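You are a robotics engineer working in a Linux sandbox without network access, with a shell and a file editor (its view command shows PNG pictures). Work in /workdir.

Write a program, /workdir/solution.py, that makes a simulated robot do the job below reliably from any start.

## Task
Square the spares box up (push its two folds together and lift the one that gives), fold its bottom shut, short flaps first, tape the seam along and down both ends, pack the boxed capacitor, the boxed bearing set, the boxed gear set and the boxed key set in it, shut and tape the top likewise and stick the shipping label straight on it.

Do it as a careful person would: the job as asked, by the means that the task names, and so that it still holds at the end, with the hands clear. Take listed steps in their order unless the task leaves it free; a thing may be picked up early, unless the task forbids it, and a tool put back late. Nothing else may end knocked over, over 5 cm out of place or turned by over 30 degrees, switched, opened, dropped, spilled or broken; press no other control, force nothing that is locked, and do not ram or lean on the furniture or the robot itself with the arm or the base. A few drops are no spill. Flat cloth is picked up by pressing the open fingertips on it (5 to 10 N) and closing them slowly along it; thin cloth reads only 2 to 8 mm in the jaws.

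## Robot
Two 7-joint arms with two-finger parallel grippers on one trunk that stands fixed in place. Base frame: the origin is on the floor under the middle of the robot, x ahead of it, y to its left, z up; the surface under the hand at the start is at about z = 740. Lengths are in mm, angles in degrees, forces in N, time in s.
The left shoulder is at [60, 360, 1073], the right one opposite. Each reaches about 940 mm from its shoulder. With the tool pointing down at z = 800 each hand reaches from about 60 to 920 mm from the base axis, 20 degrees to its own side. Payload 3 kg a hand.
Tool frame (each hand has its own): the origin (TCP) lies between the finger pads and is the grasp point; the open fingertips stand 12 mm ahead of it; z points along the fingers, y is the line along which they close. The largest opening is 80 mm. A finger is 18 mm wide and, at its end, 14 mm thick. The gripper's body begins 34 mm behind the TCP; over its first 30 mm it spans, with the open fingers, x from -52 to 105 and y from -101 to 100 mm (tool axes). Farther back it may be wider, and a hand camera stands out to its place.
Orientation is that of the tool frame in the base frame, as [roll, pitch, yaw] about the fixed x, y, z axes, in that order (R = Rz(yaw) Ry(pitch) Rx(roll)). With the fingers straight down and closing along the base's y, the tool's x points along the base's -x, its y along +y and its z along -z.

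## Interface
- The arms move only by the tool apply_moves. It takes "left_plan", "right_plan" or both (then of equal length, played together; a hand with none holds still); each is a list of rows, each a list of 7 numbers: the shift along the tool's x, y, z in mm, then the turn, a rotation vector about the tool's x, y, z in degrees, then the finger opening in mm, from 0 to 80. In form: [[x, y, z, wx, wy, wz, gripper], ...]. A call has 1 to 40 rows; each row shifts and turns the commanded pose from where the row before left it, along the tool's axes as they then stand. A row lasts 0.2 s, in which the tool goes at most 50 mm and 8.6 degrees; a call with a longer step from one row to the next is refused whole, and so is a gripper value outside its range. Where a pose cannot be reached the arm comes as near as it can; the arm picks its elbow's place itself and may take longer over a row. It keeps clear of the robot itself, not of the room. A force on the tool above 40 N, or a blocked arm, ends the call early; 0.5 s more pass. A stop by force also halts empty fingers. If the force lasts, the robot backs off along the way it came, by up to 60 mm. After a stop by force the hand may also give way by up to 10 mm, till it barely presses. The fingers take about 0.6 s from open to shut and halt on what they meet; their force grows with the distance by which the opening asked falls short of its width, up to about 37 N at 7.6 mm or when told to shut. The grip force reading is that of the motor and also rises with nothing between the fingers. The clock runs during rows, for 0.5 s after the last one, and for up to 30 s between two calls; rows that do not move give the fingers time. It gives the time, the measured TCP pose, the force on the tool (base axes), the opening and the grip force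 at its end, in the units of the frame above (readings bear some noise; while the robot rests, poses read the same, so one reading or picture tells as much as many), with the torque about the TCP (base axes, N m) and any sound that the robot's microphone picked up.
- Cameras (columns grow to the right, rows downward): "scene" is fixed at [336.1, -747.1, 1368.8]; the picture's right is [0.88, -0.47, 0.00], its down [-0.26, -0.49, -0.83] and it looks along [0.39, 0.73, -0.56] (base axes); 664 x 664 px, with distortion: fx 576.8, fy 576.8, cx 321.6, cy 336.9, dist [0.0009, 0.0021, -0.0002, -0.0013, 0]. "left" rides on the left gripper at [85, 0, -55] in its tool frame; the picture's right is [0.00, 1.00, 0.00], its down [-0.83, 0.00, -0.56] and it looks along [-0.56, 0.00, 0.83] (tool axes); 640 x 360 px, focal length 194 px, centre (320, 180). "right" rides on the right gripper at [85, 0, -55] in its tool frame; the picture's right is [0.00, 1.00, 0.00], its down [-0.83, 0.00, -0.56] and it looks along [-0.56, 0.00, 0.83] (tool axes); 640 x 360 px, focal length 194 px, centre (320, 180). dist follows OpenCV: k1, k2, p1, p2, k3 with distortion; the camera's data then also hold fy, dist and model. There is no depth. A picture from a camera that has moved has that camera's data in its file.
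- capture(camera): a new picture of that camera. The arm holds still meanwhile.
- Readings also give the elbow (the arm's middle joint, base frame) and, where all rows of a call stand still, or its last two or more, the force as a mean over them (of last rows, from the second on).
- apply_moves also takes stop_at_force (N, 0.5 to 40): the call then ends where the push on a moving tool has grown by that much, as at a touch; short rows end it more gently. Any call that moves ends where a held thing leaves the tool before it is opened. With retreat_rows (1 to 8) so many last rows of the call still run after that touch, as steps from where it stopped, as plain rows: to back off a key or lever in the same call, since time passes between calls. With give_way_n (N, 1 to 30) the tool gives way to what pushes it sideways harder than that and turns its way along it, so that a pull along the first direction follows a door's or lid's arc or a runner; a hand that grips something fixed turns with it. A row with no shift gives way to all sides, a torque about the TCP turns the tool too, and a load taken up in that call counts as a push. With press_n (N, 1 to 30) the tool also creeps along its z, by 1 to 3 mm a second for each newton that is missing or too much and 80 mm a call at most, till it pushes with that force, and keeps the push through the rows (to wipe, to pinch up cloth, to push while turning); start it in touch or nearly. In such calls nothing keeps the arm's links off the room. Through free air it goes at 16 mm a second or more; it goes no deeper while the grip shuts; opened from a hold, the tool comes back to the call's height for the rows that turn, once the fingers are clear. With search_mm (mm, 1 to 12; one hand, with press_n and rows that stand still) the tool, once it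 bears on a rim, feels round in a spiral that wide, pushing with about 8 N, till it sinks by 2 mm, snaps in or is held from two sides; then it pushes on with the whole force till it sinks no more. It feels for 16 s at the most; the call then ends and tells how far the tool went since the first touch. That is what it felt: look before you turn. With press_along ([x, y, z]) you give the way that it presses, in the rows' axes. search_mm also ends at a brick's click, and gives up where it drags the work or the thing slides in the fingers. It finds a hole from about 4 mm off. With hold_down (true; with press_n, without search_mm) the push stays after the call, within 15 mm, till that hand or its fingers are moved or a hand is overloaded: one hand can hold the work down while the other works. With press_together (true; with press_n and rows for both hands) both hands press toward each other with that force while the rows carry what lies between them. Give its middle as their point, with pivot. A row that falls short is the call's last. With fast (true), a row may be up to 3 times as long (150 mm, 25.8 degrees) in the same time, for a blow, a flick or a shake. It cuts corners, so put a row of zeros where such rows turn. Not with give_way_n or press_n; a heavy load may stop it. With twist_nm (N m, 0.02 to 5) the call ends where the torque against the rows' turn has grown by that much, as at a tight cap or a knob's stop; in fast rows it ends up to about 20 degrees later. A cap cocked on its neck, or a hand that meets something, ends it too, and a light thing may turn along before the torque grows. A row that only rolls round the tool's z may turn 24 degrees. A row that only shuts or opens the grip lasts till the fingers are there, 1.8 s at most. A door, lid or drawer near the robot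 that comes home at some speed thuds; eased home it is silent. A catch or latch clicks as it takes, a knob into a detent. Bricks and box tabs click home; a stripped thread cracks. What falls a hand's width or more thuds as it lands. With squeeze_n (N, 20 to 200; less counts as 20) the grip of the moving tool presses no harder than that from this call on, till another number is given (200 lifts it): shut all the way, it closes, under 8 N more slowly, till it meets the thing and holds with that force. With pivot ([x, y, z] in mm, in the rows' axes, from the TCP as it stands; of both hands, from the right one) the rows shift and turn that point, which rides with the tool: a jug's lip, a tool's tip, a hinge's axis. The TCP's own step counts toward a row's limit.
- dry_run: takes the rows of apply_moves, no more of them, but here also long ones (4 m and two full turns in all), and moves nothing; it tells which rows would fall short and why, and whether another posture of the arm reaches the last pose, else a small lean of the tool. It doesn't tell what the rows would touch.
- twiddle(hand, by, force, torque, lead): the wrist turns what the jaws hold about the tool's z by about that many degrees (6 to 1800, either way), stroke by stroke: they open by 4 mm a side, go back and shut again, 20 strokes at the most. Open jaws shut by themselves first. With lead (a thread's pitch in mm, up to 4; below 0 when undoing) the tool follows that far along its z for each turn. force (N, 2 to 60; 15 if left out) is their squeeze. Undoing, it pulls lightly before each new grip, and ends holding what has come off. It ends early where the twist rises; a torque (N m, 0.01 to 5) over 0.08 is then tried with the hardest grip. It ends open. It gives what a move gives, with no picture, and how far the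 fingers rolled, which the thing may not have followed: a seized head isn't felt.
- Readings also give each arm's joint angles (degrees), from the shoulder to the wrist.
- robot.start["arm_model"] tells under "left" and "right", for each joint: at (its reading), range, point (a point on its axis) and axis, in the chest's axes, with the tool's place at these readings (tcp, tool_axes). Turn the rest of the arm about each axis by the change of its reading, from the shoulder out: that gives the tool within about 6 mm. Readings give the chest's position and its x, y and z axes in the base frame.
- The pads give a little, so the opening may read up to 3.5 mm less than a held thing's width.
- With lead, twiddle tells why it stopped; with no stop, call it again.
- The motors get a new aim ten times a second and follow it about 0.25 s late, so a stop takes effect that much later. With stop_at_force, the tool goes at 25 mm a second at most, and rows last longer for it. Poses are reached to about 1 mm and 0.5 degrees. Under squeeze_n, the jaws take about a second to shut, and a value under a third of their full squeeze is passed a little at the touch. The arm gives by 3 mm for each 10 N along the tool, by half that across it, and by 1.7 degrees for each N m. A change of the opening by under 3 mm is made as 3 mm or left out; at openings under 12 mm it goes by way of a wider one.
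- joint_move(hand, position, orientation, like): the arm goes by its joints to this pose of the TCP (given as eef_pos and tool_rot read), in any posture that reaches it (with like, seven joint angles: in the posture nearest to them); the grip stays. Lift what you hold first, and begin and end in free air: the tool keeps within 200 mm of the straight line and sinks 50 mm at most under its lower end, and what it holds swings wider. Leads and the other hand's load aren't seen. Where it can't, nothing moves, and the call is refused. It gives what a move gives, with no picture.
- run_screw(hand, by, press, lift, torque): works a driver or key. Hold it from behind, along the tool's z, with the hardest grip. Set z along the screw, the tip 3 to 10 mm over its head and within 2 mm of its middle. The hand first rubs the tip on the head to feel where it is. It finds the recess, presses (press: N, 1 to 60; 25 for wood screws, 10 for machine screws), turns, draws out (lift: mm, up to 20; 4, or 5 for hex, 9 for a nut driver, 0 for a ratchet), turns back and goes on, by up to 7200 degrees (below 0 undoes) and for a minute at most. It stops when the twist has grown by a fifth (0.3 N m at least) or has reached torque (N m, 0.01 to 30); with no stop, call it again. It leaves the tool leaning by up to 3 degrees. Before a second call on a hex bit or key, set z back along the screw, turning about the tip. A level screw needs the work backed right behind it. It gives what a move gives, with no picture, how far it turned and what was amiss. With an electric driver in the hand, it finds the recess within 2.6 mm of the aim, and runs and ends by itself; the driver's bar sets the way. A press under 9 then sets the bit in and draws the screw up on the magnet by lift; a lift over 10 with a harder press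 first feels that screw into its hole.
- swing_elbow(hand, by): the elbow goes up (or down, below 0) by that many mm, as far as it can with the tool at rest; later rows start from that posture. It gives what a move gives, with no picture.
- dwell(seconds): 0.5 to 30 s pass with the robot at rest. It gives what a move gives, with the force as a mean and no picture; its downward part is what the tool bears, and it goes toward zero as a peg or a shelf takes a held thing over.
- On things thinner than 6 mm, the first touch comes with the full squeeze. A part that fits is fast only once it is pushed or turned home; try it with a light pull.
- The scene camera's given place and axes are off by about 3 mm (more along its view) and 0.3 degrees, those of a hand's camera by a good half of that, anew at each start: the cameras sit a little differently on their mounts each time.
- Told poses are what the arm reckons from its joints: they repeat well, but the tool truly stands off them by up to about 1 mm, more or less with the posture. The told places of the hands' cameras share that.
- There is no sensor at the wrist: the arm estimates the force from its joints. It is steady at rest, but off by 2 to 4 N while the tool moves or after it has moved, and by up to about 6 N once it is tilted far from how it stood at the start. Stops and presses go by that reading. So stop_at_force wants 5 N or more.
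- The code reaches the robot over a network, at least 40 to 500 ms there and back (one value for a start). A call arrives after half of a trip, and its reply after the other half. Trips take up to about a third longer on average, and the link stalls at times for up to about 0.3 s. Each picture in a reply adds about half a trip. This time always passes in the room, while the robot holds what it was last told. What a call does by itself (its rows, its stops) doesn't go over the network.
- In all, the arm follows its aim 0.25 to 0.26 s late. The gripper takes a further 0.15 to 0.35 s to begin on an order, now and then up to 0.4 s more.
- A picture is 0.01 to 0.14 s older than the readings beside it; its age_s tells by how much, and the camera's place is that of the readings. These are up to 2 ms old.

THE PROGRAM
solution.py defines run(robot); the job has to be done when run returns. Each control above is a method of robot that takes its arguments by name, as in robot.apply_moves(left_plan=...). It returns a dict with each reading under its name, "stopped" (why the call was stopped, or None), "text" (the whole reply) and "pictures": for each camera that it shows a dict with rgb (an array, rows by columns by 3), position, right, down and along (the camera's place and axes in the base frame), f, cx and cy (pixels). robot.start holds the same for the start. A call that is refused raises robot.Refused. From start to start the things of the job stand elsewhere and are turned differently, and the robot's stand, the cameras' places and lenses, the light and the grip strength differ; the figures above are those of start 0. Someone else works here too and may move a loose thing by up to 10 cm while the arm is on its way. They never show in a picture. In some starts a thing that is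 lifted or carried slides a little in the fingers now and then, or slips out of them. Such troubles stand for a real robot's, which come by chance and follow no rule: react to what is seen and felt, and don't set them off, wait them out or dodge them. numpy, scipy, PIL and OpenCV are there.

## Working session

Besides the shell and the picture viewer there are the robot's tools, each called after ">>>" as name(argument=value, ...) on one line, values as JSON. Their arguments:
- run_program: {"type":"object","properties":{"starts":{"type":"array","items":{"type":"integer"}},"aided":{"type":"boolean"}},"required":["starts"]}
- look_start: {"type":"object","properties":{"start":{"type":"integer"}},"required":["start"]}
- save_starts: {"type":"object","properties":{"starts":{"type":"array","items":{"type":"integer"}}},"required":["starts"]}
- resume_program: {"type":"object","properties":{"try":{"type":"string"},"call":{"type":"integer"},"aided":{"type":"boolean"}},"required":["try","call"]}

Start 0 reads:
time: 0.0
left_eef_pos: [563.4, 209.6, 1039.0]
left_tool_rot: [-180.0, 0.0, -179.9]
left_ft_force: [0.0, 0.0, -0.1]
left_wrist_torque: [-0.04, 0.04, -0.05]
left_width: 79.9
left_gripper_force: 0.0
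left_joint angles: [10.5, -1.8, 6.1, 125.6, 0.3, 56.1, 16.5]
left_elbow: [128.9, 337.9, 1390.8]
right_eef_pos: [571.0, -178.7, 1069.2]
right_tool_rot: [180.0, 0.0, 180.0]
right_ft_force: [0.0, 0.0, 0.0]
right_wrist_torque: [0.0, 0.0, 0.0]
right_width: 79.9
right_gripper_force: 0.0
right_joint angles: [11.4, -0.8, 8.1, 119.7, 0.1, 61.1, 19.4]
right_elbow: [133.8, -332.8, 1389.9]
chest position: [0.0, -0.1, 1073.0]
chest axes: [[1.0, 0.0, 0.0], [0.0, 1.0, 0.0], [0.0, 0.0, 1.0]]
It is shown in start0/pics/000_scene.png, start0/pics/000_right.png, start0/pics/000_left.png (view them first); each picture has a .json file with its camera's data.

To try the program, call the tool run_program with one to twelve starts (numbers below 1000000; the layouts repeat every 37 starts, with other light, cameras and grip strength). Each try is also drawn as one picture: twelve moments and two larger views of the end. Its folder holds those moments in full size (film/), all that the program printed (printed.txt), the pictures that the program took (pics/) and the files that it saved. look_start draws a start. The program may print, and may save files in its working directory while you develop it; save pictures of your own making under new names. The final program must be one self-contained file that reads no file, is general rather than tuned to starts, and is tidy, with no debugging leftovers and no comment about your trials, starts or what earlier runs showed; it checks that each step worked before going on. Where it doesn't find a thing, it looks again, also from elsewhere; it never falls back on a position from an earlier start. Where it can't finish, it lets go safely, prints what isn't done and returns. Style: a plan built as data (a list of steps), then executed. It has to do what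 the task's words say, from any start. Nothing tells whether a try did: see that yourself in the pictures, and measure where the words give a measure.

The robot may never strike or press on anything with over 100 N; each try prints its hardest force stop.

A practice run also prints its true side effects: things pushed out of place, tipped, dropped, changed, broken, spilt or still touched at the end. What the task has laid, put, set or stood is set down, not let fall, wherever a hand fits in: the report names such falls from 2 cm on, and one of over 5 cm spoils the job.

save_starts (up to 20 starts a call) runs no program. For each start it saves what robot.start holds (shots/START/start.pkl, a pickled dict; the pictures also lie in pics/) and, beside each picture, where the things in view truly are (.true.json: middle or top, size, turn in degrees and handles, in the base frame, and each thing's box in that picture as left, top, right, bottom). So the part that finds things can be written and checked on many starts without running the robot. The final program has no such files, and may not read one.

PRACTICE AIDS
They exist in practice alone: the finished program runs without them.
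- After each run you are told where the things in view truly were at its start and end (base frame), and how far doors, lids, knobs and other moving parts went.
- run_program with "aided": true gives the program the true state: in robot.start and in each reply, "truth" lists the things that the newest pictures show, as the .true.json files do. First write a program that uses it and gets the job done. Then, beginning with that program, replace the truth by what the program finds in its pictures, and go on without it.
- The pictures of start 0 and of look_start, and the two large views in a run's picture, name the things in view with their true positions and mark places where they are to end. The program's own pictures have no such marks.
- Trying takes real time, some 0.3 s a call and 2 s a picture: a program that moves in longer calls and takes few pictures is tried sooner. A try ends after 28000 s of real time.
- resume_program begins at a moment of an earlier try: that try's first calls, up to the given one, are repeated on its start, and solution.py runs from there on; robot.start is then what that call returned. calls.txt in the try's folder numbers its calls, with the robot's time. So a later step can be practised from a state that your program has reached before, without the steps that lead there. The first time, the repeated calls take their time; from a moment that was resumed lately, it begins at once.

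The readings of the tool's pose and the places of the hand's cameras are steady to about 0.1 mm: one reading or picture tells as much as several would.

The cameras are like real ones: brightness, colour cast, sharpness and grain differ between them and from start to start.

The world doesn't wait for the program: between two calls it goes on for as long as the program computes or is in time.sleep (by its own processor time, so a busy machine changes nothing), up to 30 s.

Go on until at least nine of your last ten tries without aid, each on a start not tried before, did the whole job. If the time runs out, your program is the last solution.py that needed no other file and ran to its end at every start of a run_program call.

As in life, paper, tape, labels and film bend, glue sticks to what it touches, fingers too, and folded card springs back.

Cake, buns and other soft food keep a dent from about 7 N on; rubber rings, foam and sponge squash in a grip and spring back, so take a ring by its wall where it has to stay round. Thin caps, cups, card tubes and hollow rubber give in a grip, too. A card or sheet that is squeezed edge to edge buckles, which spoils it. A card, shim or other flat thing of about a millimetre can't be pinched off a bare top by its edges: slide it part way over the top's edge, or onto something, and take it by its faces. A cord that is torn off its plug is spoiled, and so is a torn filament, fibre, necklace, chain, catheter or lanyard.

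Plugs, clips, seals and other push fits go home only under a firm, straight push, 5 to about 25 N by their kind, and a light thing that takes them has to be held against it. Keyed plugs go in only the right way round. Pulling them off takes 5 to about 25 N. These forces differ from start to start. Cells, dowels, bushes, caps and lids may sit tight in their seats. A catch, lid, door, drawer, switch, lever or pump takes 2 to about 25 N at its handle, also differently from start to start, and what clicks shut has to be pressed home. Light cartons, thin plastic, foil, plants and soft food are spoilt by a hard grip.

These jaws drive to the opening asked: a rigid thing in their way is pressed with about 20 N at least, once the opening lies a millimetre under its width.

```bash
cd /workdir; ls -laR . | head -50; cat start0/pics/*.json; nproc; free -g; python3 -V
```

```text
.:
total 16
drwxr-xr-x  4 agent agent 4096 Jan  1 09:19 .
drwxr-xr-x 22 root  root  4096 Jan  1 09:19 ..
drwxr-xr-x  2 agent agent 4096 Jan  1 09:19 pics
drwxr-xr-x  3 agent agent 4096 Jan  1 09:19 start0

./pics:
total 8
drwxr-xr-x 2 agent agent 4096 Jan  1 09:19 .
drwxr-xr-x 4 agent agent 4096 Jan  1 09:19 ..

./start0:
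total 12
drwxr-xr-x 3 agent agent 4096 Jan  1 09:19 .
drwxr-xr-x 4 agent agent 4096 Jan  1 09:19 ..
drwxr-xr-x 2 agent agent 4096 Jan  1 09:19 pics

./start0/pics:
total 1256
drwxr-xr-x 2 agent agent   4096 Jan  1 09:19 .
drwxr-xr-x 3 agent agent   4096 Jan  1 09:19 ..
-rw-r--r-- 1 agent agent    194 Jan  1  1970 000_left.json
-rw-r--r-- 1 agent agent 313534 Jan  1  1970 000_left.png
-rw-r--r-- 1 agent agent    193 Jan  1  1970 000_right.json
-rw-r--r-- 1 agent agent 305818 Jan  1  1970 000_right.png
-rw-r--r-- 1 agent agent    275 Jan  1  1970 000_scene.json
-rw-r--r-- 1 agent agent 639824 Jan  1  1970 000_scene.png
{"position": [477.6, 210.3, 1093.1], "right": [-0.0021, 1.0, -0.0007], "down": [0.8273, 0.0021, 0.5617], "along": [0.5617, 0.0007, -0.8273], "f": 193.9, "cx": 320.0, "cy": 180.0, "age_s": 0.017}{"position": [485.7, -178.3, 1124.8], "right": [0.0002, 1.0, -0.0], "down": [0.8275, -0.0002, 0.5615], "along": [0.5615, -0.0002, -0.8275], "f": 193.9, "cx": 320.0, "cy": 180.0, "age_s": 0.019}{"position": [336.1, -747.1, 1368.8], "right": [0.8822, -0.471, 0.0], "down": [-0.2618, -0.4903, -0.8313], "along": [0.3915, 0.7333, -0.5558], "f": 576.8, "cx": 321.6, "cy": 336.9, "fy": 576.8, "dist": [0.0009, 0.0021, -0.0002, -0.0013, 0], "model": "radial", "age_s": 0.112}2
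               total        used        free      shared  buff/cache   available
Mem:               3           0           3           0           0           3
Swap:              0           0           0
Python 3.13.15
```

View /workdir/start0/pics/000_scene.png

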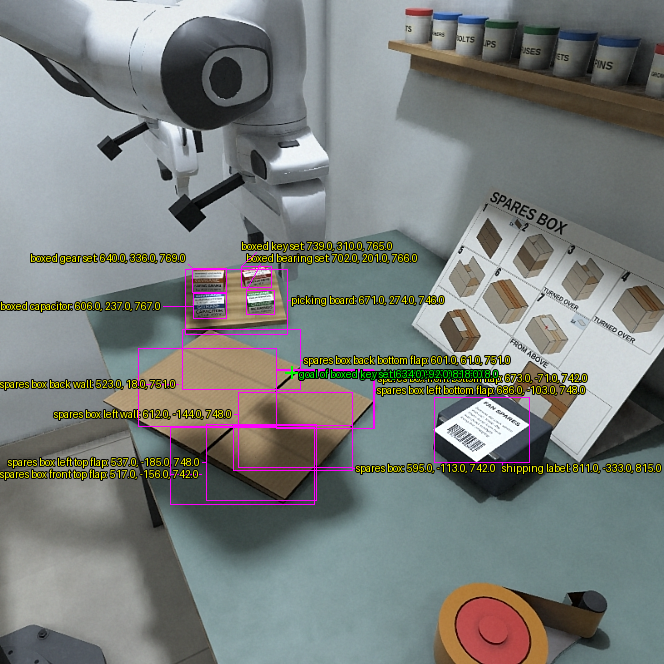

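View /workdir/start0/pics/000_right.png

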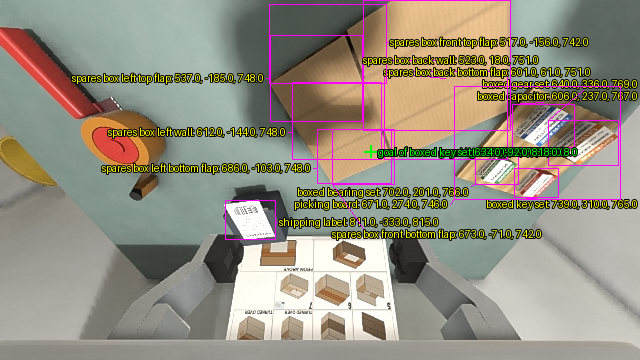

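View /workdir/start0/pics/000_left.png

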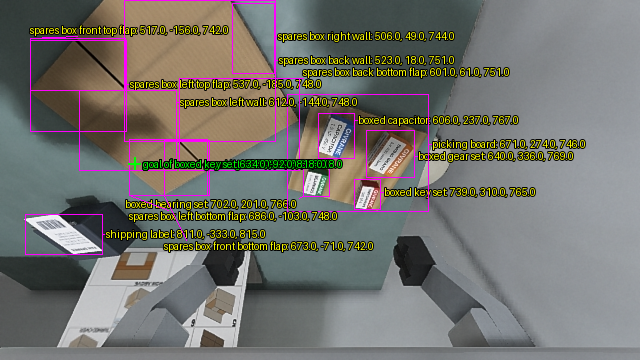

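>>> save_starts(starts=[0,1,2,3,4,5,6,7,8,9,10,11,12,13,14,15,16,17,18,19])

```text
shots/0: start.pkl, pics/000_scene.true.json, pics/000_right.true.json, pics/000_left.true.json
shots/1: start.pkl, pics/000_scene.true.json, pics/000_right.true.json, pics/000_left.true.json
shots/2: start.pkl, pics/000_scene.true.json, pics/000_right.true.json, pics/000_left.true.json
shots/3: start.pkl, pics/000_scene.true.json, pics/000_right.true.json, pics/000_left.true.json
shots/4: start.pkl, pics/000_scene.true.json, pics/000_right.true.json, pics/000_left.true.json
shots/5: start.pkl, pics/000_scene.true.json, pics/000_right.true.json, pics/000_left.true.json
shots/6: start.pkl, pics/000_scene.true.json, pics/000_right.true.json, pics/000_left.true.json
shots/7: start.pkl, pics/000_scene.true.json, pics/000_right.true.json, pics/000_left.true.json
shots/8: start.pkl, pics/000_scene.true.json, pics/000_right.true.json, pics/000_left.true.json
shots/9: start.pkl, pics/000_scene.true.json, pics/000_right.true.json, pics/000_left.true.json
shots/10: start.pkl, pics/000_scene.true.json, pics/000_right.true.json, pics/000_left.true.json
shots/11: start.pkl, pics/000_scene.true.json, pics/000_right.true.json, pics/000_left.true.json
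shots/12: start.pkl, pics/000_scene.true.json, pics/000_right.true.json, pics/000_left.true.json
shots/13: start.pkl, pics/000_scene.true.json, pics/000_right.true.json, pics/000_left.true.json
shots/14: start.pkl, pics/000_scene.true.json, pics/000_right.true.json, pics/000_left.true.json
shots/15: start.pkl, pics/000_scene.true.json, pics/000_right.true.json, pics/000_left.true.json
shots/16: start.pkl, pics/000_scene.true.json, pics/000_right.true.json, pics/000_left.true.json
shots/17: start.pkl, pics/000_scene.true.json, pics/000_right.true.json, pics/000_left.true.json
shots/18: start.pkl, pics/000_scene.true.json, pics/000_right.true.json, pics/000_left.true.json
shots/19: start.pkl, pics/000_scene.true.json, pics/000_right.true.json, pics/000_left.true.json
```

```bash
cd /workdir; ls shots/0 shots/0/pics; for c in scene right left; do echo; echo $c; cat shots/0/pics/000_$c.true.json; done; python3 -c "
import pickle
d=pickle.load(open('shots/0/start.pkl','rb'))
for k,v in d.items():
    if k=='pictures':
        for c,p in v.items(): print(c,{a:(b if a!='rgb' else b.shape) for a,b in p.items()})
    else: print(k,v)
"
```

```text
shots/0:
pics
start.pkl

shots/0/pics:
000_left.json
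000_left.png
000_left.true.json
000_right.json
000_right.png
000_right.true.json
000_scene.json
000_scene.png
000_scene.true.json

scene
{"time_s": 0.0, "things": [{"name": "spares box", "centre": [595.0, -113.0, 742.0], "size": [220.0, 101.0, 4.0], "yaw": 119.0, "tilt": 0, "foot_top_z": [740.0, 743.0], "box": [233, 425, 352, 470]}, {"name": "boxed capacitor", "centre": [606.0, 237.0, 767.0], "size": [62.0, 42.0, 30.0], "yaw": -20.0, "tilt": 0, "foot_top_z": [752.0, 782.0], "box": [193, 293, 226, 318]}, {"name": "spares box inside", "top": [634.0, -92.0, 818.0], "size": [208.0, 138.0], "yaw": 119.0}, {"name": "boxed bearing set", "centre": [702.0, 201.0, 766.0], "size": [52.0, 40.0, 28.0], "yaw": -15.0, "tilt": 0, "foot_top_z": [752.0, 780.0], "box": [246, 290, 274, 314]}, {"name": "boxed gear set", "centre": [640.0, 336.0, 769.0], "size": [66.0, 48.0, 34.0], "yaw": -25.0, "tilt": 0, "foot_top_z": [752.0, 786.0], "box": [192, 268, 226, 292]}, {"name": "boxed key set", "centre": [739.0, 310.0, 765.0], "size": [58.0, 36.0, 26.0], "yaw": -9.0, "tilt": 0, "foot_top_z": [752.0, 778.0], "box": [241, 266, 271, 287]}, {"name": "shipping label", "centre": [811.0, -333.0, 815.0], "size": [76.0, 114.0, 0.0], "yaw": -80.0, "tilt": 0, "foot_top_z": [814.0, 816.0], "box": [434, 397, 529, 462]}, {"name": "picking board", "centre": [671.0, 274.0, 746.0], "size": [200.0, 220.0, 12.0], "yaw": -18.0, "tilt": 0, "foot_top_z": [740.0, 752.0], "box": [185, 269, 287, 334]}, {"name": "spares box left top flap", "centre": [537.0, -185.0, 748.0], "handles": [[511.0, -199.0, 748.0]], "moves": "turns", "axis": [0.48, -0.88, -0.03], "pivot": [571.0, -166.0, 748.0], "now": 0.0, "shut_open": [90.0, 0.0], "box": [206, 424, 316, 500]}, {"name": "spares box left wall", "centre": [612.0, -144.0, 748.0], "moves":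 "turns", "axis": [0.88, 0.48, 0.0], "pivot": [576.0, -78.0, 749.0], "now": 2.0, "shut_open": [90.0, 0.0], "box": [238, 392, 352, 467]}, {"name": "spares box back bottom flap", "centre": [601.0, 61.0, 751.0], "handles": [[610.0, 107.0, 751.0]], "moves": "turns", "axis": [-0.48, 0.88, 0.0], "pivot": [568.0, 43.0, 751.0], "now": 0.0, "shut_open": [90.0, 0.0], "box": [182, 329, 300, 389]}, {"name": "spares box front top flap", "centre": [517.0, -156.0, 742.0], "handles": [[491.0, -170.0, 742.0]], "moves": "turns", "axis": [-0.48, 0.88, 0.0], "pivot": [550.0, -137.0, 742.0], "now": 0.0, "shut_open": [90.0, 0.0], "box": [170, 427, 314, 504]}, {"name": "spares box right wall", "centre": [506.0, 49.0, 744.0], "moves": "turns", "axis": [0.88, 0.48, 0.0], "pivot": [542.0, -17.0, 743.0], "now": 2.0, "shut_open": [90.0, 0.0]}, {"name": "spares box back wall", "centre": [523.0, 18.0, 751.0], "moves": "turns", "axis": [0.88, 0.48, 0.0], "pivot": [471.0, 115.0, 749.0], "now": 178.0, "shut_open": [90.0, 0.0], "box": [138, 348, 276, 426]}, {"name": "spares box left bottom flap", "centre": [686.0, -103.0, 748.0], "handles": [[701.0, -68.0, 749.0]], "moves": "turns", "axis": [-0.48, 0.88, 0.03], "pivot": [653.0, -122.0, 748.0], "now": 0.0, "shut_open": [90.0, 0.0], "box": [276, 369, 373, 428]}, {"name": "spares box front bottom flap", "centre": [673.0, -71.0, 742.0], "handles": [[716.0, -88.0, 742.0]], "moves": "turns", "axis": [0.48, -0.88, 0.0], "pivot": [639.0, -89.0, 742.0], "now": 0.0, "shut_open": [90.0, 0.0], "box": [276, 370, 374, 428]}]}
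right
{"time_s": 0.0, "things": [{"name": "spares box", "centre": [595.0, -113.0, 742.0], "size": [220.0, 101.0, 4.0], "yaw": 119.0, "tilt": 0, "foot_top_z": [740.0, 743.0]}, {"name": "boxed capacitor", "centre": [606.0, 237.0, 767.0], "size": [62.0, 42.0, 30.0], "yaw": -20.0, "tilt": 0, "foot_top_z": [752.0, 782.0], "box": [512, 104, 574, 147]}, {"name": "spares box inside", "top": [634.0, -92.0, 818.0], "size": [208.0, 138.0], "yaw": 119.0}, {"name": "boxed bearing set", "centre": [702.0, 201.0, 766.0], "size": [52.0, 40.0, 28.0], "yaw": -15.0, "tilt": 0, "foot_top_z": [752.0, 780.0], "box": [475, 154, 518, 184]}, {"name": "boxed gear set", "centre": [640.0, 336.0, 769.0], "size": [66.0, 48.0, 34.0], "yaw": -25.0, "tilt": 0, "foot_top_z": [752.0, 786.0], "box": [548, 120, 618, 165]}, {"name": "boxed key set", "centre": [739.0, 310.0, 765.0], "size": [58.0, 36.0, 26.0], "yaw": -9.0, "tilt": 0, "foot_top_z": [752.0, 778.0], "box": [514, 168, 558, 197]}, {"name": "shipping label", "centre": [811.0, -333.0, 815.0], "size": [76.0, 114.0, 0.0], "yaw": -80.0, "tilt": 0, "foot_top_z": [814.0, 816.0], "box": [225, 200, 275, 239]}, {"name": "picking board", "centre": [671.0, 274.0, 746.0], "size": [200.0, 220.0, 12.0], "yaw": -18.0, "tilt": 0, "foot_top_z": [740.0, 752.0], "box": [454, 86, 620, 199]}, {"name": "spares box left top flap", "centre": [537.0, -185.0, 748.0], "handles": [[511.0, -199.0, 748.0]], "moves": "turns", "axis": [0.48, -0.88, -0.03], "pivot": [571.0, -166.0, 748.0], "now": 0.0, "shut_open": [90.0, 0.0], "box": [270, 35, 362, 121]}, {"name": "spares box left wall", "centre": [612.0, -144.0, 748.0], "moves": "turns", "axis": [0.88, 0.48, 0.0], "pivot": [576.0, -78.0, 749.0], "now": 2.0, "shut_open": [90.0, 0.0], "box": [292, 82, 381, 159]}, {"name": "spares box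 back bottom flap", "centre": [601.0, 61.0, 751.0], "handles": [[610.0, 107.0, 751.0]], "moves": "turns", "axis": [-0.48, 0.88, 0.0], "pivot": [568.0, 43.0, 751.0], "now": 0.0, "shut_open": [90.0, 0.0], "box": [384, 71, 507, 159]}, {"name": "spares box front top flap", "centre": [517.0, -156.0, 742.0], "handles": [[491.0, -170.0, 742.0]], "moves": "turns", "axis": [-0.48, 0.88, 0.0], "pivot": [550.0, -137.0, 742.0], "now": 0.0, "shut_open": [90.0, 0.0], "box": [269, 4, 386, 83]}, {"name": "spares box right wall", "centre": [506.0, 49.0, 744.0], "moves": "turns", "axis": [0.88, 0.48, 0.0], "pivot": [542.0, -17.0, 743.0], "now": 2.0, "shut_open": [90.0, 0.0]}, {"name": "spares box back wall", "centre": [523.0, 18.0, 751.0], "moves": "turns", "axis": [0.88, 0.48, 0.0], "pivot": [471.0, 115.0, 749.0], "now": 178.0, "shut_open": [90.0, 0.0], "box": [363, 0, 510, 130]}, {"name": "spares box left bottom flap", "centre": [686.0, -103.0, 748.0], "handles": [[701.0, -68.0, 749.0]], "moves": "turns", "axis": [-0.48, 0.88, 0.03], "pivot": [653.0, -122.0, 748.0], "now": 0.0, "shut_open": [90.0, 0.0], "box": [317, 129, 391, 183]}, {"name": "spares box front bottom flap", "centre": [673.0, -71.0, 742.0], "handles": [[716.0, -88.0, 742.0]], "moves": "turns", "axis": [0.48, -0.88, 0.0], "pivot": [639.0, -89.0, 742.0], "now": 0.0, "shut_open": [90.0, 0.0], "box": [332, 129, 394, 184]}]}
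left
{"time_s": 0.0, "things": [{"name": "spares box", "centre": [595.0, -113.0, 742.0], "size": [220.0, 101.0, 4.0], "yaw": 119.0, "tilt": 0, "foot_top_z": [740.0, 743.0]}, {"name": "boxed capacitor", "centre": [606.0, 237.0, 767.0], "size": [62.0, 42.0, 30.0], "yaw": -20.0, "tilt": 0, "foot_top_z": [752.0, 782.0], "box": [318, 113, 354, 158]}, {"name": "spares box inside", "top": [634.0, -92.0, 818.0], "size": [208.0, 138.0], "yaw": 119.0}, {"name": "boxed bearing set", "centre": [702.0, 201.0, 766.0], "size": [52.0, 40.0, 28.0], "yaw": -15.0, "tilt": 0, "foot_top_z": [752.0, 780.0], "box": [303, 165, 329, 196]}, {"name": "boxed gear set", "centre": [640.0, 336.0, 769.0], "size": [66.0, 48.0, 34.0], "yaw": -25.0, "tilt": 0, "foot_top_z": [752.0, 786.0], "box": [366, 130, 414, 177]}, {"name": "boxed key set", "centre": [739.0, 310.0, 765.0], "size": [58.0, 36.0, 26.0], "yaw": -9.0, "tilt": 0, "foot_top_z": [752.0, 778.0], "box": [354, 179, 380, 209]}, {"name": "shipping label", "centre": [811.0, -333.0, 815.0], "size": [76.0, 114.0, 0.0], "yaw": -80.0, "tilt": 0, "foot_top_z": [814.0, 816.0], "box": [25, 214, 102, 254]}, {"name": "picking board", "centre": [671.0, 274.0, 746.0], "size": [200.0, 220.0, 12.0], "yaw": -18.0, "tilt": 0, "foot_top_z": [740.0, 752.0], "box": [287, 94, 428, 211]}, {"name": "spares box left top flap", "centre": [537.0, -185.0, 748.0], "handles": [[511.0, -199.0, 748.0]], "moves": "turns", "axis": [0.48, -0.88, -0.03], "pivot": [571.0, -166.0, 748.0], "now": 0.0, "shut_open": [90.0, 0.0], "box": [30, 40, 126, 131]}, {"name": "spares box left wall", "centre": [612.0, -144.0, 748.0], "moves": "turns", "axis": [0.88, 0.48, 0.0], "pivot": [576.0, -78.0, 749.0], "now": 2.0, "shut_open": [90.0, 0.0], "box": [79, 90, 176, 170]}, {"name": "spares box back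 bottom flap", "centre": [601.0, 61.0, 751.0], "handles": [[610.0, 107.0, 751.0]], "moves": "turns", "axis": [-0.48, 0.88, 0.0], "pivot": [568.0, 43.0, 751.0], "now": 0.0, "shut_open": [90.0, 0.0], "box": [179, 78, 299, 170]}, {"name": "spares box front top flap", "centre": [517.0, -156.0, 742.0], "handles": [[491.0, -170.0, 742.0]], "moves": "turns", "axis": [-0.48, 0.88, 0.0], "pivot": [550.0, -137.0, 742.0], "now": 0.0, "shut_open": [90.0, 0.0], "box": [30, 38, 125, 90]}, {"name": "spares box right wall", "centre": [506.0, 49.0, 744.0], "moves": "turns", "axis": [0.88, 0.48, 0.0], "pivot": [542.0, -17.0, 743.0], "now": 2.0, "shut_open": [90.0, 0.0], "box": [232, 3, 274, 73]}, {"name": "spares box back wall", "centre": [523.0, 18.0, 751.0], "moves": "turns", "axis": [0.88, 0.48, 0.0], "pivot": [471.0, 115.0, 749.0], "now": 178.0, "shut_open": [90.0, 0.0], "box": [124, 0, 275, 141]}, {"name": "spares box left bottom flap", "centre": [686.0, -103.0, 748.0], "handles": [[701.0, -68.0, 749.0]], "moves": "turns", "axis": [-0.48, 0.88, 0.03], "pivot": [653.0, -122.0, 748.0], "now": 0.0, "shut_open": [90.0, 0.0], "box": [129, 139, 207, 195]}, {"name": "spares box front bottom flap", "centre": [673.0, -71.0, 742.0], "handles": [[716.0, -88.0, 742.0]], "moves": "turns", "axis": [0.48, -0.88, 0.0], "pivot": [639.0, -89.0, 742.0], "now": 0.0, "shut_open": [90.0, 0.0], "box": [164, 140, 209, 195]}]}stopped None
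text time: 0.0
left_eef_pos: [563.4, 209.6, 1039.0]
left_tool_rot: [-180.0, 0.0, -179.9]
left_ft_force: [0.0, 0.0, -0.1]
left_wrist_torque: [-0.04, 0.04, -0.05]
left_width: 79.9
left_gripper_force: 0.0
left_joint angles: [10.5, -1.8, 6.1, 125.6, 0.3, 56.1, 16.5]
left_elbow: [128.9, 337.9, 1390.8]
right_eef_pos: [571.0, -178.7, 1069.2]
right_tool_rot: [180.0, 0.0, 180.0]
right_ft_force: [0.0, 0.0, 0.0]
right_wrist_torque: [0.0, 0.0, 0.0]
right_width: 79.9
right_gripper_force: 0.0
right_joint angles: [11.4, -0.8, 8.1, 119.7, 0.1, 61.1, 19.4]
right_elbow: [133.8, -332.8, 1389.9]
chest position: [0.0, -0.1, 1073.0]
chest axes: [[1.0, 0.0, 0.0], [0.0, 1.0, 0.0], [0.0, 0.0, 1.0]]
time 0.0
left_eef_pos [563.4, 209.6, 1039.0]
left_tool_rot [-180.0, 0.0, -179.9]
left_ft_force [0.0, 0.0, -0.1]
left_wrist_torque [-0.04, 0.04, -0.05]
left_width 79.9
left_gripper_force 0.0
left_joint angles [10.5, -1.8, 6.1, 125.6, 0.3, 56.1, 16.5]
left_elbow [128.9, 337.9, 1390.8]
right_eef_pos [571.0, -178.7, 1069.2]
right_tool_rot [180.0, 0.0, 180.0]
right_ft_force [0.0, 0.0, 0.0]
right_wrist_torque [0.0, 0.0, 0.0]
right_width 79.9
right_gripper_force 0.0
right_joint angles [11.4, -0.8, 8.1, 119.7, 0.1, 61.1, 19.4]
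right_elbow [133.8, -332.8, 1389.9]
chest position [0.0, -0.1, 1073.0]
chest axes [[1.0, 0.0, 0.0], [0.0, 1.0, 0.0], [0.0, 0.0, 1.0]]
scene {'position': array([ 336.1, -747.1, 1368.8]), 'right': array([ 0.8822, -0.471 ,  0.    ]), 'down': array([-0.2618, -0.4903, -0.8313]), 'along': array([ 0.3915,  0.7333, -0.5558]), 'f': 576.8, 'cx': 321.6, 'cy': 336.9, 'fy': 576.8, 'dist': array([ 0.0009,  0.0021, -0.0002, -0.0013,  0.    ]), 'model': 'radial', 'age_s': 0.112, 'rgb': (664, 664, 3)}
right {'position': array([ 485.7, -178.3, 1124.8]), 'right': array([ 2.e-04,  1.e+00, -0.e+00]), 'down': array([ 8.275e-01, -2.000e-04,  5.615e-01]), 'along': array([ 5.615e-01, -2.000e-04, -8.275e-01]), 'f': 193.9, 'cx': 320.0, 'cy': 180.0, 'age_s': 0.019, 'rgb': (360, 640, 3)}
left {'position': array([ 477.6,  210.3, 1093.1]), 'right': array([-2.1e-03,  1.0e+00, -7.0e-04]), 'down': array([0.8273, 0.0021, 0.5617]), 'along': array([ 5.617e-01,  7.000e-04, -8.273e-01]), 'f': 193.9, 'cx': 320.0, 'cy': 180.0, 'age_s': 0.017, 'rgb': (360, 640, 3)}
arm_model {'left': {'at': [10.48, -1.81, 6.1, 125.65, 0.28, 56.14, 16.55], 'range': [[-164.0, 164.0], [-99.0, 99.0], [-164.0, 164.0], [6.0, 174.0], [-164.0, 164.0], [-33.0, 179.0], [-209.0, 119.0]], 'point': [[60.0, 360.0, 0.0], [60.0, 360.0, 0.0], [50.2, 361.8, 315.8], [129.2, 338.3, 318.4], [479.1, 234.6, 173.0], [479.1, 234.6, 173.0], [563.5, 209.7, 66.1]], 'axis': [[0.0, 0.0, -1.0], [0.1819, 0.9833, 0.0], [0.031, -0.0057, -0.9995], [0.2854, 0.9584, 0.0034], [-0.7965, 0.2352, 0.557], [0.2828, 0.9592, -0.0007], [0.0, 0.0008, 1.0]], 'slides': [False, False, False, False, False, False, False], 'tcp': [563.5, 209.6, -33.9], 'tool_axes': [[-1.0, -0.0022, 0.0], [-0.0021, 1.0, -0.0008], [0.0, -0.0008, -1.0]]}, 'right': {'at': [11.43, -0.76, 8.06, 119.7, 0.11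, 61.11, 19.45], 'range': [[-164.0, 164.0], [-99.0, 99.0], [-164.0, 164.0], [6.0, 174.0], [-164.0, 164.0], [-33.0, 179.0], [-209.0, 119.0]], 'point': [[60.0, -360.0, 0.0], [60.0, -360.0, 0.0], [55.9, -360.8, 316.0], [133.7, -333.3, 317.1], [488.1, -208.0, 203.4], [488.1, -208.0, 203.4], [571.0, -178.8, 96.3]], 'axis': [[0.0, 0.0, 1.0], [-0.1982, 0.9802, 0.0], [-0.013, -0.0026, 0.9999], [-0.3337, 0.9427, -0.0019], [0.8252, 0.2912, -0.4839], [-0.3328, 0.943, -0.0002], [-0.0008, -0.0004, -1.0]], 'slides': [False, False, False, False, False, False, False], 'tcp': [571.0, -178.9, -3.7], 'tool_axes': [[-1.0, 0.0001, 0.0008], [0.0001, 1.0, -0.0004], [-0.0008, -0.0004, -1.0]]}}
```

View /workdir/shots/0/pics/000_scene.png

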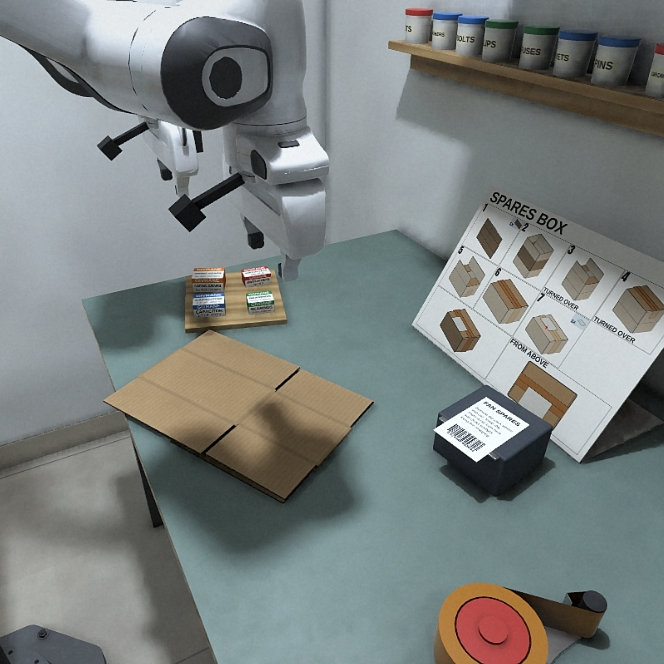

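```bash
cd /workdir; mkdir -p v; python3 -c "
from PIL import Image
W=Image.new('RGB',(4*498,3*498))
for i in range(12):
    W.paste(Image.open(f'shots/{i}/pics/000_scene.png').resize((498,498)),((i%4)*498,(i//4)*498))
W.save('v/m1.png')
im=Image.open('shots/0/pics/000_scene.png').crop((400,180,664,480)).resize((1056,1200),Image.LANCZOS); im.save('v/card.png')
W=Image.new('RGB',(3*640,4*360))
for i in range(12):
    W.paste(Image.open(f'shots/{i}/pics/000_right.png'),((i%3)*640,(i//3)*360))
W.save('v/m2.png')
"
python3 - <<'E'
import json
for i in range(20):
    T={}
    for c in ['scene','left','right']:
        for t in json.load(open(f'/workdir/shots/{i}/pics/000_{c}.true.json'))['things']: T[t['name']]=t
    print(i, [ (n.replace('boxed ','')[:12],T[n].get('centre',T[n].get('top')),T[n]['size'],T[n]['yaw']) for n in T if 'moves' not in T[n]])
E
```

```text
0 [('spares box', [595.0, -113.0, 742.0], [220.0, 101.0, 4.0], 119.0), ('capacitor', [606.0, 237.0, 767.0], [62.0, 42.0, 30.0], -20.0), ('spares box i', [634.0, -92.0, 818.0], [208.0, 138.0], 119.0), ('bearing set', [702.0, 201.0, 766.0], [52.0, 40.0, 28.0], -15.0), ('gear set', [640.0, 336.0, 769.0], [66.0, 48.0, 34.0], -25.0), ('key set', [739.0, 310.0, 765.0], [58.0, 36.0, 26.0], -9.0), ('shipping lab', [811.0, -333.0, 815.0], [76.0, 114.0, 0.0], -80.0), ('picking boar', [671.0, 274.0, 746.0], [200.0, 220.0, 12.0], -18.0)]
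1 [('spares box', [675.0, 30.0, 742.0], [220.0, 101.0, 4.0], -90.0), ('capacitor', [818.0, 405.0, 767.0], [62.0, 42.0, 30.0], -174.0), ('spares box i', [630.0, 30.0, 818.0], [208.0, 138.0], -90.0), ('bearing set', [717.0, 395.0, 766.0], [52.0, 40.0, 28.0], -169.0), ('gear set', [832.0, 301.0, 769.0], [66.0, 48.0, 34.0], -179.0), ('key set', [732.0, 281.0, 765.0], [58.0, 36.0, 26.0], -162.0), ('shipping lab', [899.0, -195.0, 815.0], [76.0, 114.0, 0.0], -90.0), ('picking boar', [777.0, 343.0, 746.0], [200.0, 220.0, 12.0], -171.0)]
2 [('spares box', [658.0, -131.0, 742.0], [220.0, 101.0, 4.0], -93.0), ('capacitor', [580.0, 218.0, 767.0], [62.0, 42.0, 30.0], -47.0), ('spares box i', [613.0, -128.0, 818.0], [208.0, 138.0], -93.0), ('bearing set', [649.0, 143.0, 766.0], [52.0, 40.0, 28.0], -42.0), ('gear set', [655.0, 292.0, 769.0], [66.0, 48.0, 34.0], -52.0), ('key set', [731.0, 223.0, 765.0], [58.0, 36.0, 26.0], -36.0), ('shipping lab', [886.0, -375.0, 815.0], [76.0, 114.0, 0.0], -103.0), ('picking boar', [654.0, 222.0, 746.0], [200.0, 220.0, 12.0], -45.0)]
3 [('spares box', [630.0, -22.0, 742.0], [220.0, 101.0, 4.0], -76.0), ('capacitor', [620.0, 260.0, 767.0], [62.0, 42.0, 30.0], -27.0), ('spares box i', [586.0, -33.0, 818.0], [208.0, 138.0], -76.0), ('bearing set', [711.0, 214.0, 766.0], [52.0, 40.0, 28.0], -21.0), ('gear set', [664.0, 356.0, 769.0], [66.0, 48.0, 34.0], -32.0), ('key set', [760.0, 318.0, 765.0], [58.0, 36.0, 26.0], -15.0), ('shipping lab', [812.0, -330.0, 815.0], [76.0, 114.0, 0.0], -53.0)]
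4 [('spares box', [537.0, 22.0, 742.0], [220.0, 101.0, 4.0], -87.0), ('capacitor', [654.0, 286.0, 767.0], [62.0, 42.0, 30.0], 37.0), ('spares box i', [492.0, 19.0, 818.0], [208.0, 138.0], -87.0), ('bearing set', [736.0, 347.0, 766.0], [52.0, 40.0, 28.0], 42.0), ('gear set', [589.0, 368.0, 769.0], [66.0, 48.0, 34.0], 32.0), ('key set', [665.0, 437.0, 765.0], [58.0, 36.0, 26.0], 48.0), ('shipping lab', [817.0, -300.0, 815.0], [76.0, 114.0, 0.0], -72.0)]
5 [('spares box', [550.0, -41.0, 742.0], [220.0, 101.0, 4.0], -116.0), ('capacitor', [643.0, 406.0, 767.0], [62.0, 42.0, 30.0], -102.0), ('spares box i', [510.0, -21.0, 818.0], [208.0, 138.0], -116.0), ('bearing set', [622.0, 306.0, 766.0], [52.0, 40.0, 28.0], -96.0), ('gear set', [747.0, 388.0, 769.0], [66.0, 48.0, 34.0], -107.0), ('key set', [735.0, 286.0, 765.0], [58.0, 36.0, 26.0], -90.0), ('shipping lab', [736.0, -181.0, 815.0], [76.0, 114.0, 0.0], -103.0)]
6 [('spares box', [674.0, -85.0, 742.0], [220.0, 101.0, 4.0], -104.0), ('capacitor', [772.0, 351.0, 767.0], [62.0, 42.0, 30.0], 178.0), ('spares box i', [631.0, -74.0, 818.0], [208.0, 138.0], -104.0), ('bearing set', [669.0, 354.0, 766.0], [52.0, 40.0, 28.0], -176.0), ('gear set', [771.0, 246.0, 769.0], [66.0, 48.0, 34.0], 173.0), ('key set', [670.0, 239.0, 765.0], [58.0, 36.0, 26.0], -170.0), ('shipping lab', [903.0, -286.0, 815.0], [76.0, 114.0, 0.0], -81.0), ('picking boar', [723.0, 295.0, 746.0], [200.0, 220.0, 12.0], -179.0)]
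7 [('spares box', [684.0, 41.0, 742.0], [220.0, 101.0, 4.0], -93.0), ('capacitor', [787.0, 278.0, 767.0], [62.0, 42.0, 30.0], 44.0), ('spares box i', [639.0, 44.0, 818.0], [208.0, 138.0], -93.0), ('bearing set', [861.0, 348.0, 766.0], [52.0, 40.0, 28.0], 49.0), ('gear set', [712.0, 351.0, 769.0], [66.0, 48.0, 34.0], 39.0), ('key set', [779.0, 429.0, 765.0], [58.0, 36.0, 26.0], 55.0), ('shipping lab', [912.0, -171.0, 815.0], [76.0, 114.0, 0.0], -116.0), ('picking boar', [781.0, 352.0, 746.0], [200.0, 220.0, 12.0], 47.0)]
8 [('spares box', [531.0, 21.0, 742.0], [220.0, 101.0, 4.0], 9.0), ('capacitor', [698.0, 417.0, 767.0], [62.0, 42.0, 30.0], -157.0), ('spares box i', [538.0, -24.0, 818.0], [208.0, 138.0], 9.0), ('bearing set', [604.0, 377.0, 766.0], [52.0, 40.0, 28.0], -152.0), ('gear set', [742.0, 321.0, 769.0], [66.0, 48.0, 34.0], -162.0), ('key set', [652.0, 273.0, 765.0], [58.0, 36.0, 26.0], -145.0), ('shipping lab', [790.0, -232.0, 815.0], [76.0, 114.0, 0.0], -105.0), ('label feeder', [815.0, -239.0, 777.0], [120.0, 118.0, 75.0], -105.0), ('picking boar', [677.0, 346.0, 746.0], [200.0, 220.0, 12.0], -154.0)]
9 [('spares box', [630.0, -75.0, 742.0], [220.0, 101.0, 4.0], -87.0), ('capacitor', [834.0, 227.0, 767.0], [62.0, 42.0, 30.0], 135.0), ('spares box i', [585.0, -78.0, 818.0], [208.0, 138.0], -87.0), ('bearing set', [761.0, 299.0, 766.0], [52.0, 40.0, 28.0], 141.0), ('gear set', [762.0, 150.0, 769.0], [66.0, 48.0, 34.0], 131.0), ('key set', [683.0, 214.0, 765.0], [58.0, 36.0, 26.0], 147.0), ('shipping lab', [853.0, -293.0, 815.0], [76.0, 114.0, 0.0], -75.0)]
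10 [('spares box', [638.0, -17.0, 742.0], [220.0, 101.0, 4.0], -97.0), ('capacitor', [794.0, 269.0, 767.0], [62.0, 42.0, 30.0], 67.0), ('spares box i', [593.0, -12.0, 818.0], [208.0, 138.0], -97.0), ('bearing set', [833.0, 363.0, 766.0], [52.0, 40.0, 28.0], 73.0), ('gear set', [696.0, 307.0, 769.0], [66.0, 48.0, 34.0], 62.0), ('key set', [726.0, 404.0, 765.0], [58.0, 36.0, 26.0], 79.0), ('shipping lab', [932.0, -271.0, 815.0], [76.0, 114.0, 0.0], -76.0), ('red tape gun', [677.0, -430.0, 769.0], [307.0, 125.0, 58.0], 21.0)]
11 [('spares box', [686.0, -75.0, 742.0], [220.0, 101.0, 4.0], -101.0), ('capacitor', [808.0, 199.0, 767.0], [62.0, 42.0, 30.0], 79.0), ('spares box i', [642.0, -66.0, 818.0], [208.0, 138.0], -101.0), ('bearing set', [828.0, 299.0, 766.0], [52.0, 40.0, 28.0], 85.0), ('gear set', [705.0, 216.0, 769.0], [66.0, 48.0, 34.0], 74.0), ('key set', [714.0, 317.0, 765.0], [58.0, 36.0, 26.0], 91.0), ('shipping lab', [901.0, -320.0, 815.0], [76.0, 114.0, 0.0], -79.0), ('picking boar', [761.0, 256.0, 746.0], [200.0, 220.0, 12.0], 82.0), ('red tape gun', [667.0, -408.0, 769.0], [307.0, 125.0, 58.0], -4.0)]
12 [('spares box', [672.0, -16.0, 742.0], [220.0, 101.0, 4.0], -91.0), ('capacitor', [815.0, 426.0, 767.0], [62.0, 42.0, 30.0], -133.0), ('spares box i', [628.0, -16.0, 818.0], [208.0, 138.0], -91.0), ('bearing set', [746.0, 351.0, 766.0], [52.0, 40.0, 28.0], -127.0), ('gear set', [894.0, 357.0, 769.0], [66.0, 48.0, 34.0], -138.0), ('key set', [833.0, 276.0, 765.0], [58.0, 36.0, 26.0], -121.0), ('shipping lab', [928.0, -318.0, 815.0], [76.0, 114.0, 0.0], -77.0)]
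13 [('spares box', [525.0, -120.0, 742.0], [220.0, 101.0, 4.0], -90.0), ('capacitor', [696.0, 230.0, 767.0], [62.0, 42.0, 30.0], 147.0), ('spares box i', [480.0, -120.0, 818.0], [208.0, 138.0], -90.0), ('bearing set', [610.0, 286.0, 766.0], [52.0, 40.0, 28.0], 152.0), ('gear set', [641.0, 141.0, 769.0], [66.0, 48.0, 34.0], 142.0), ('key set', [551.0, 188.0, 765.0], [58.0, 36.0, 26.0], 159.0), ('shipping lab', [749.0, -345.0, 815.0], [76.0, 114.0, 0.0], -90.0), ('red tape gun', [536.0, -489.0, 769.0], [307.0, 125.0, 58.0], 0.0), ('label feeder', [775.0, -345.0, 777.0], [120.0, 118.0, 75.0], -90.0)]
14 [('spares box', [733.0, -151.0, 742.0], [220.0, 101.0, 4.0], -98.0), ('capacitor', [764.0, 122.0, 767.0], [62.0, 42.0, 30.0], -31.0), ('spares box i', [689.0, -145.0, 818.0], [208.0, 138.0], -98.0), ('bearing set', [851.0, 69.0, 766.0], [52.0, 40.0, 28.0], -26.0), ('gear set', [815.0, 213.0, 769.0], [66.0, 48.0, 34.0], -36.0), ('key set', [908.0, 169.0, 765.0], [58.0, 36.0, 26.0], -19.0), ('shipping lab', [889.0, -390.0, 815.0], [76.0, 114.0, 0.0], -90.0)]
15 [('spares box', [548.0, 139.0, 742.0], [220.0, 101.0, 4.0], -20.0), ('capacitor', [734.0, 396.0, 767.0], [62.0, 42.0, 30.0], 110.0), ('spares box i', [533.0, 98.0, 818.0], [208.0, 138.0], -20.0), ('bearing set', [700.0, 492.0, 766.0], [52.0, 40.0, 28.0], 115.0), ('gear set', [636.0, 358.0, 769.0], [66.0, 48.0, 34.0], 105.0), ('key set', [593.0, 450.0, 765.0], [58.0, 36.0, 26.0], 121.0), ('shipping lab', [788.0, -138.0, 815.0], [76.0, 114.0, 0.0], -104.0), ('picking boar', [664.0, 421.0, 746.0], [200.0, 220.0, 12.0], 113.0)]
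16 [('spares box', [675.0, 11.0, 742.0], [220.0, 101.0, 4.0], -133.0), ('capacitor', [573.0, 406.0, 767.0], [62.0, 42.0, 30.0], -104.0), ('spares box i', [643.0, 41.0, 818.0], [208.0, 138.0], -133.0), ('bearing set', [548.0, 307.0, 766.0], [52.0, 40.0, 28.0], -99.0), ('gear set', [676.0, 382.0, 769.0], [66.0, 48.0, 34.0], -109.0), ('key set', [660.0, 281.0, 765.0], [58.0, 36.0, 26.0], -93.0), ('shipping lab', [876.0, -267.0, 815.0], [76.0, 114.0, 0.0], -125.0), ('picking boar', [617.0, 345.0, 746.0], [200.0, 220.0, 12.0], -102.0)]
17 [('spares box', [726.0, -21.0, 742.0], [220.0, 101.0, 4.0], -84.0), ('capacitor', [707.0, 300.0, 767.0], [62.0, 42.0, 30.0], -79.0), ('spares box i', [682.0, -25.0, 818.0], [208.0, 138.0], -84.0), ('bearing set', [725.0, 200.0, 766.0], [52.0, 40.0, 28.0], -74.0), ('gear set', [809.0, 323.0, 769.0], [66.0, 48.0, 34.0], -84.0), ('key set', [838.0, 224.0, 765.0], [58.0, 36.0, 26.0], -68.0), ('shipping lab', [949.0, -295.0, 815.0], [76.0, 114.0, 0.0], -90.0)]
18 [('spares box', [583.0, -135.0, 742.0], [220.0, 101.0, 4.0], -96.0), ('capacitor', [724.0, 195.0, 767.0], [62.0, 42.0, 30.0], -167.0), ('spares box i', [538.0, -131.0, 818.0], [208.0, 138.0], -96.0), ('bearing set', [624.0, 172.0, 766.0], [52.0, 40.0, 28.0], -162.0), ('gear set', [750.0, 93.0, 769.0], [66.0, 48.0, 34.0], -172.0), ('key set', [653.0, 61.0, 765.0], [58.0, 36.0, 26.0], -155.0), ('shipping lab', [797.0, -350.0, 815.0], [76.0, 114.0, 0.0], -95.0), ('red tape gun', [571.0, -505.0, 769.0], [307.0, 125.0, 58.0], -11.0), ('picking boar', [690.0, 129.0, 746.0], [200.0, 220.0, 12.0], -164.0)]
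19 [('spares box', [604.0, -53.0, 742.0], [220.0, 101.0, 4.0], -108.0), ('capacitor', [739.0, 406.0, 767.0], [62.0, 42.0, 30.0], 145.0), ('spares box i', [562.0, -39.0, 818.0], [208.0, 138.0], -108.0), ('bearing set', [656.0, 464.0, 766.0], [52.0, 40.0, 28.0], 150.0), ('gear set', [681.0, 318.0, 769.0], [66.0, 48.0, 34.0], 140.0), ('key set', [592.0, 368.0, 765.0], [58.0, 36.0, 26.0], 157.0), ('shipping lab', [837.0, -269.0, 815.0], [76.0, 114.0, 0.0], -90.0), ('picking boar', [667.0, 386.0, 746.0], [200.0, 220.0, 12.0], 148.0)]
```

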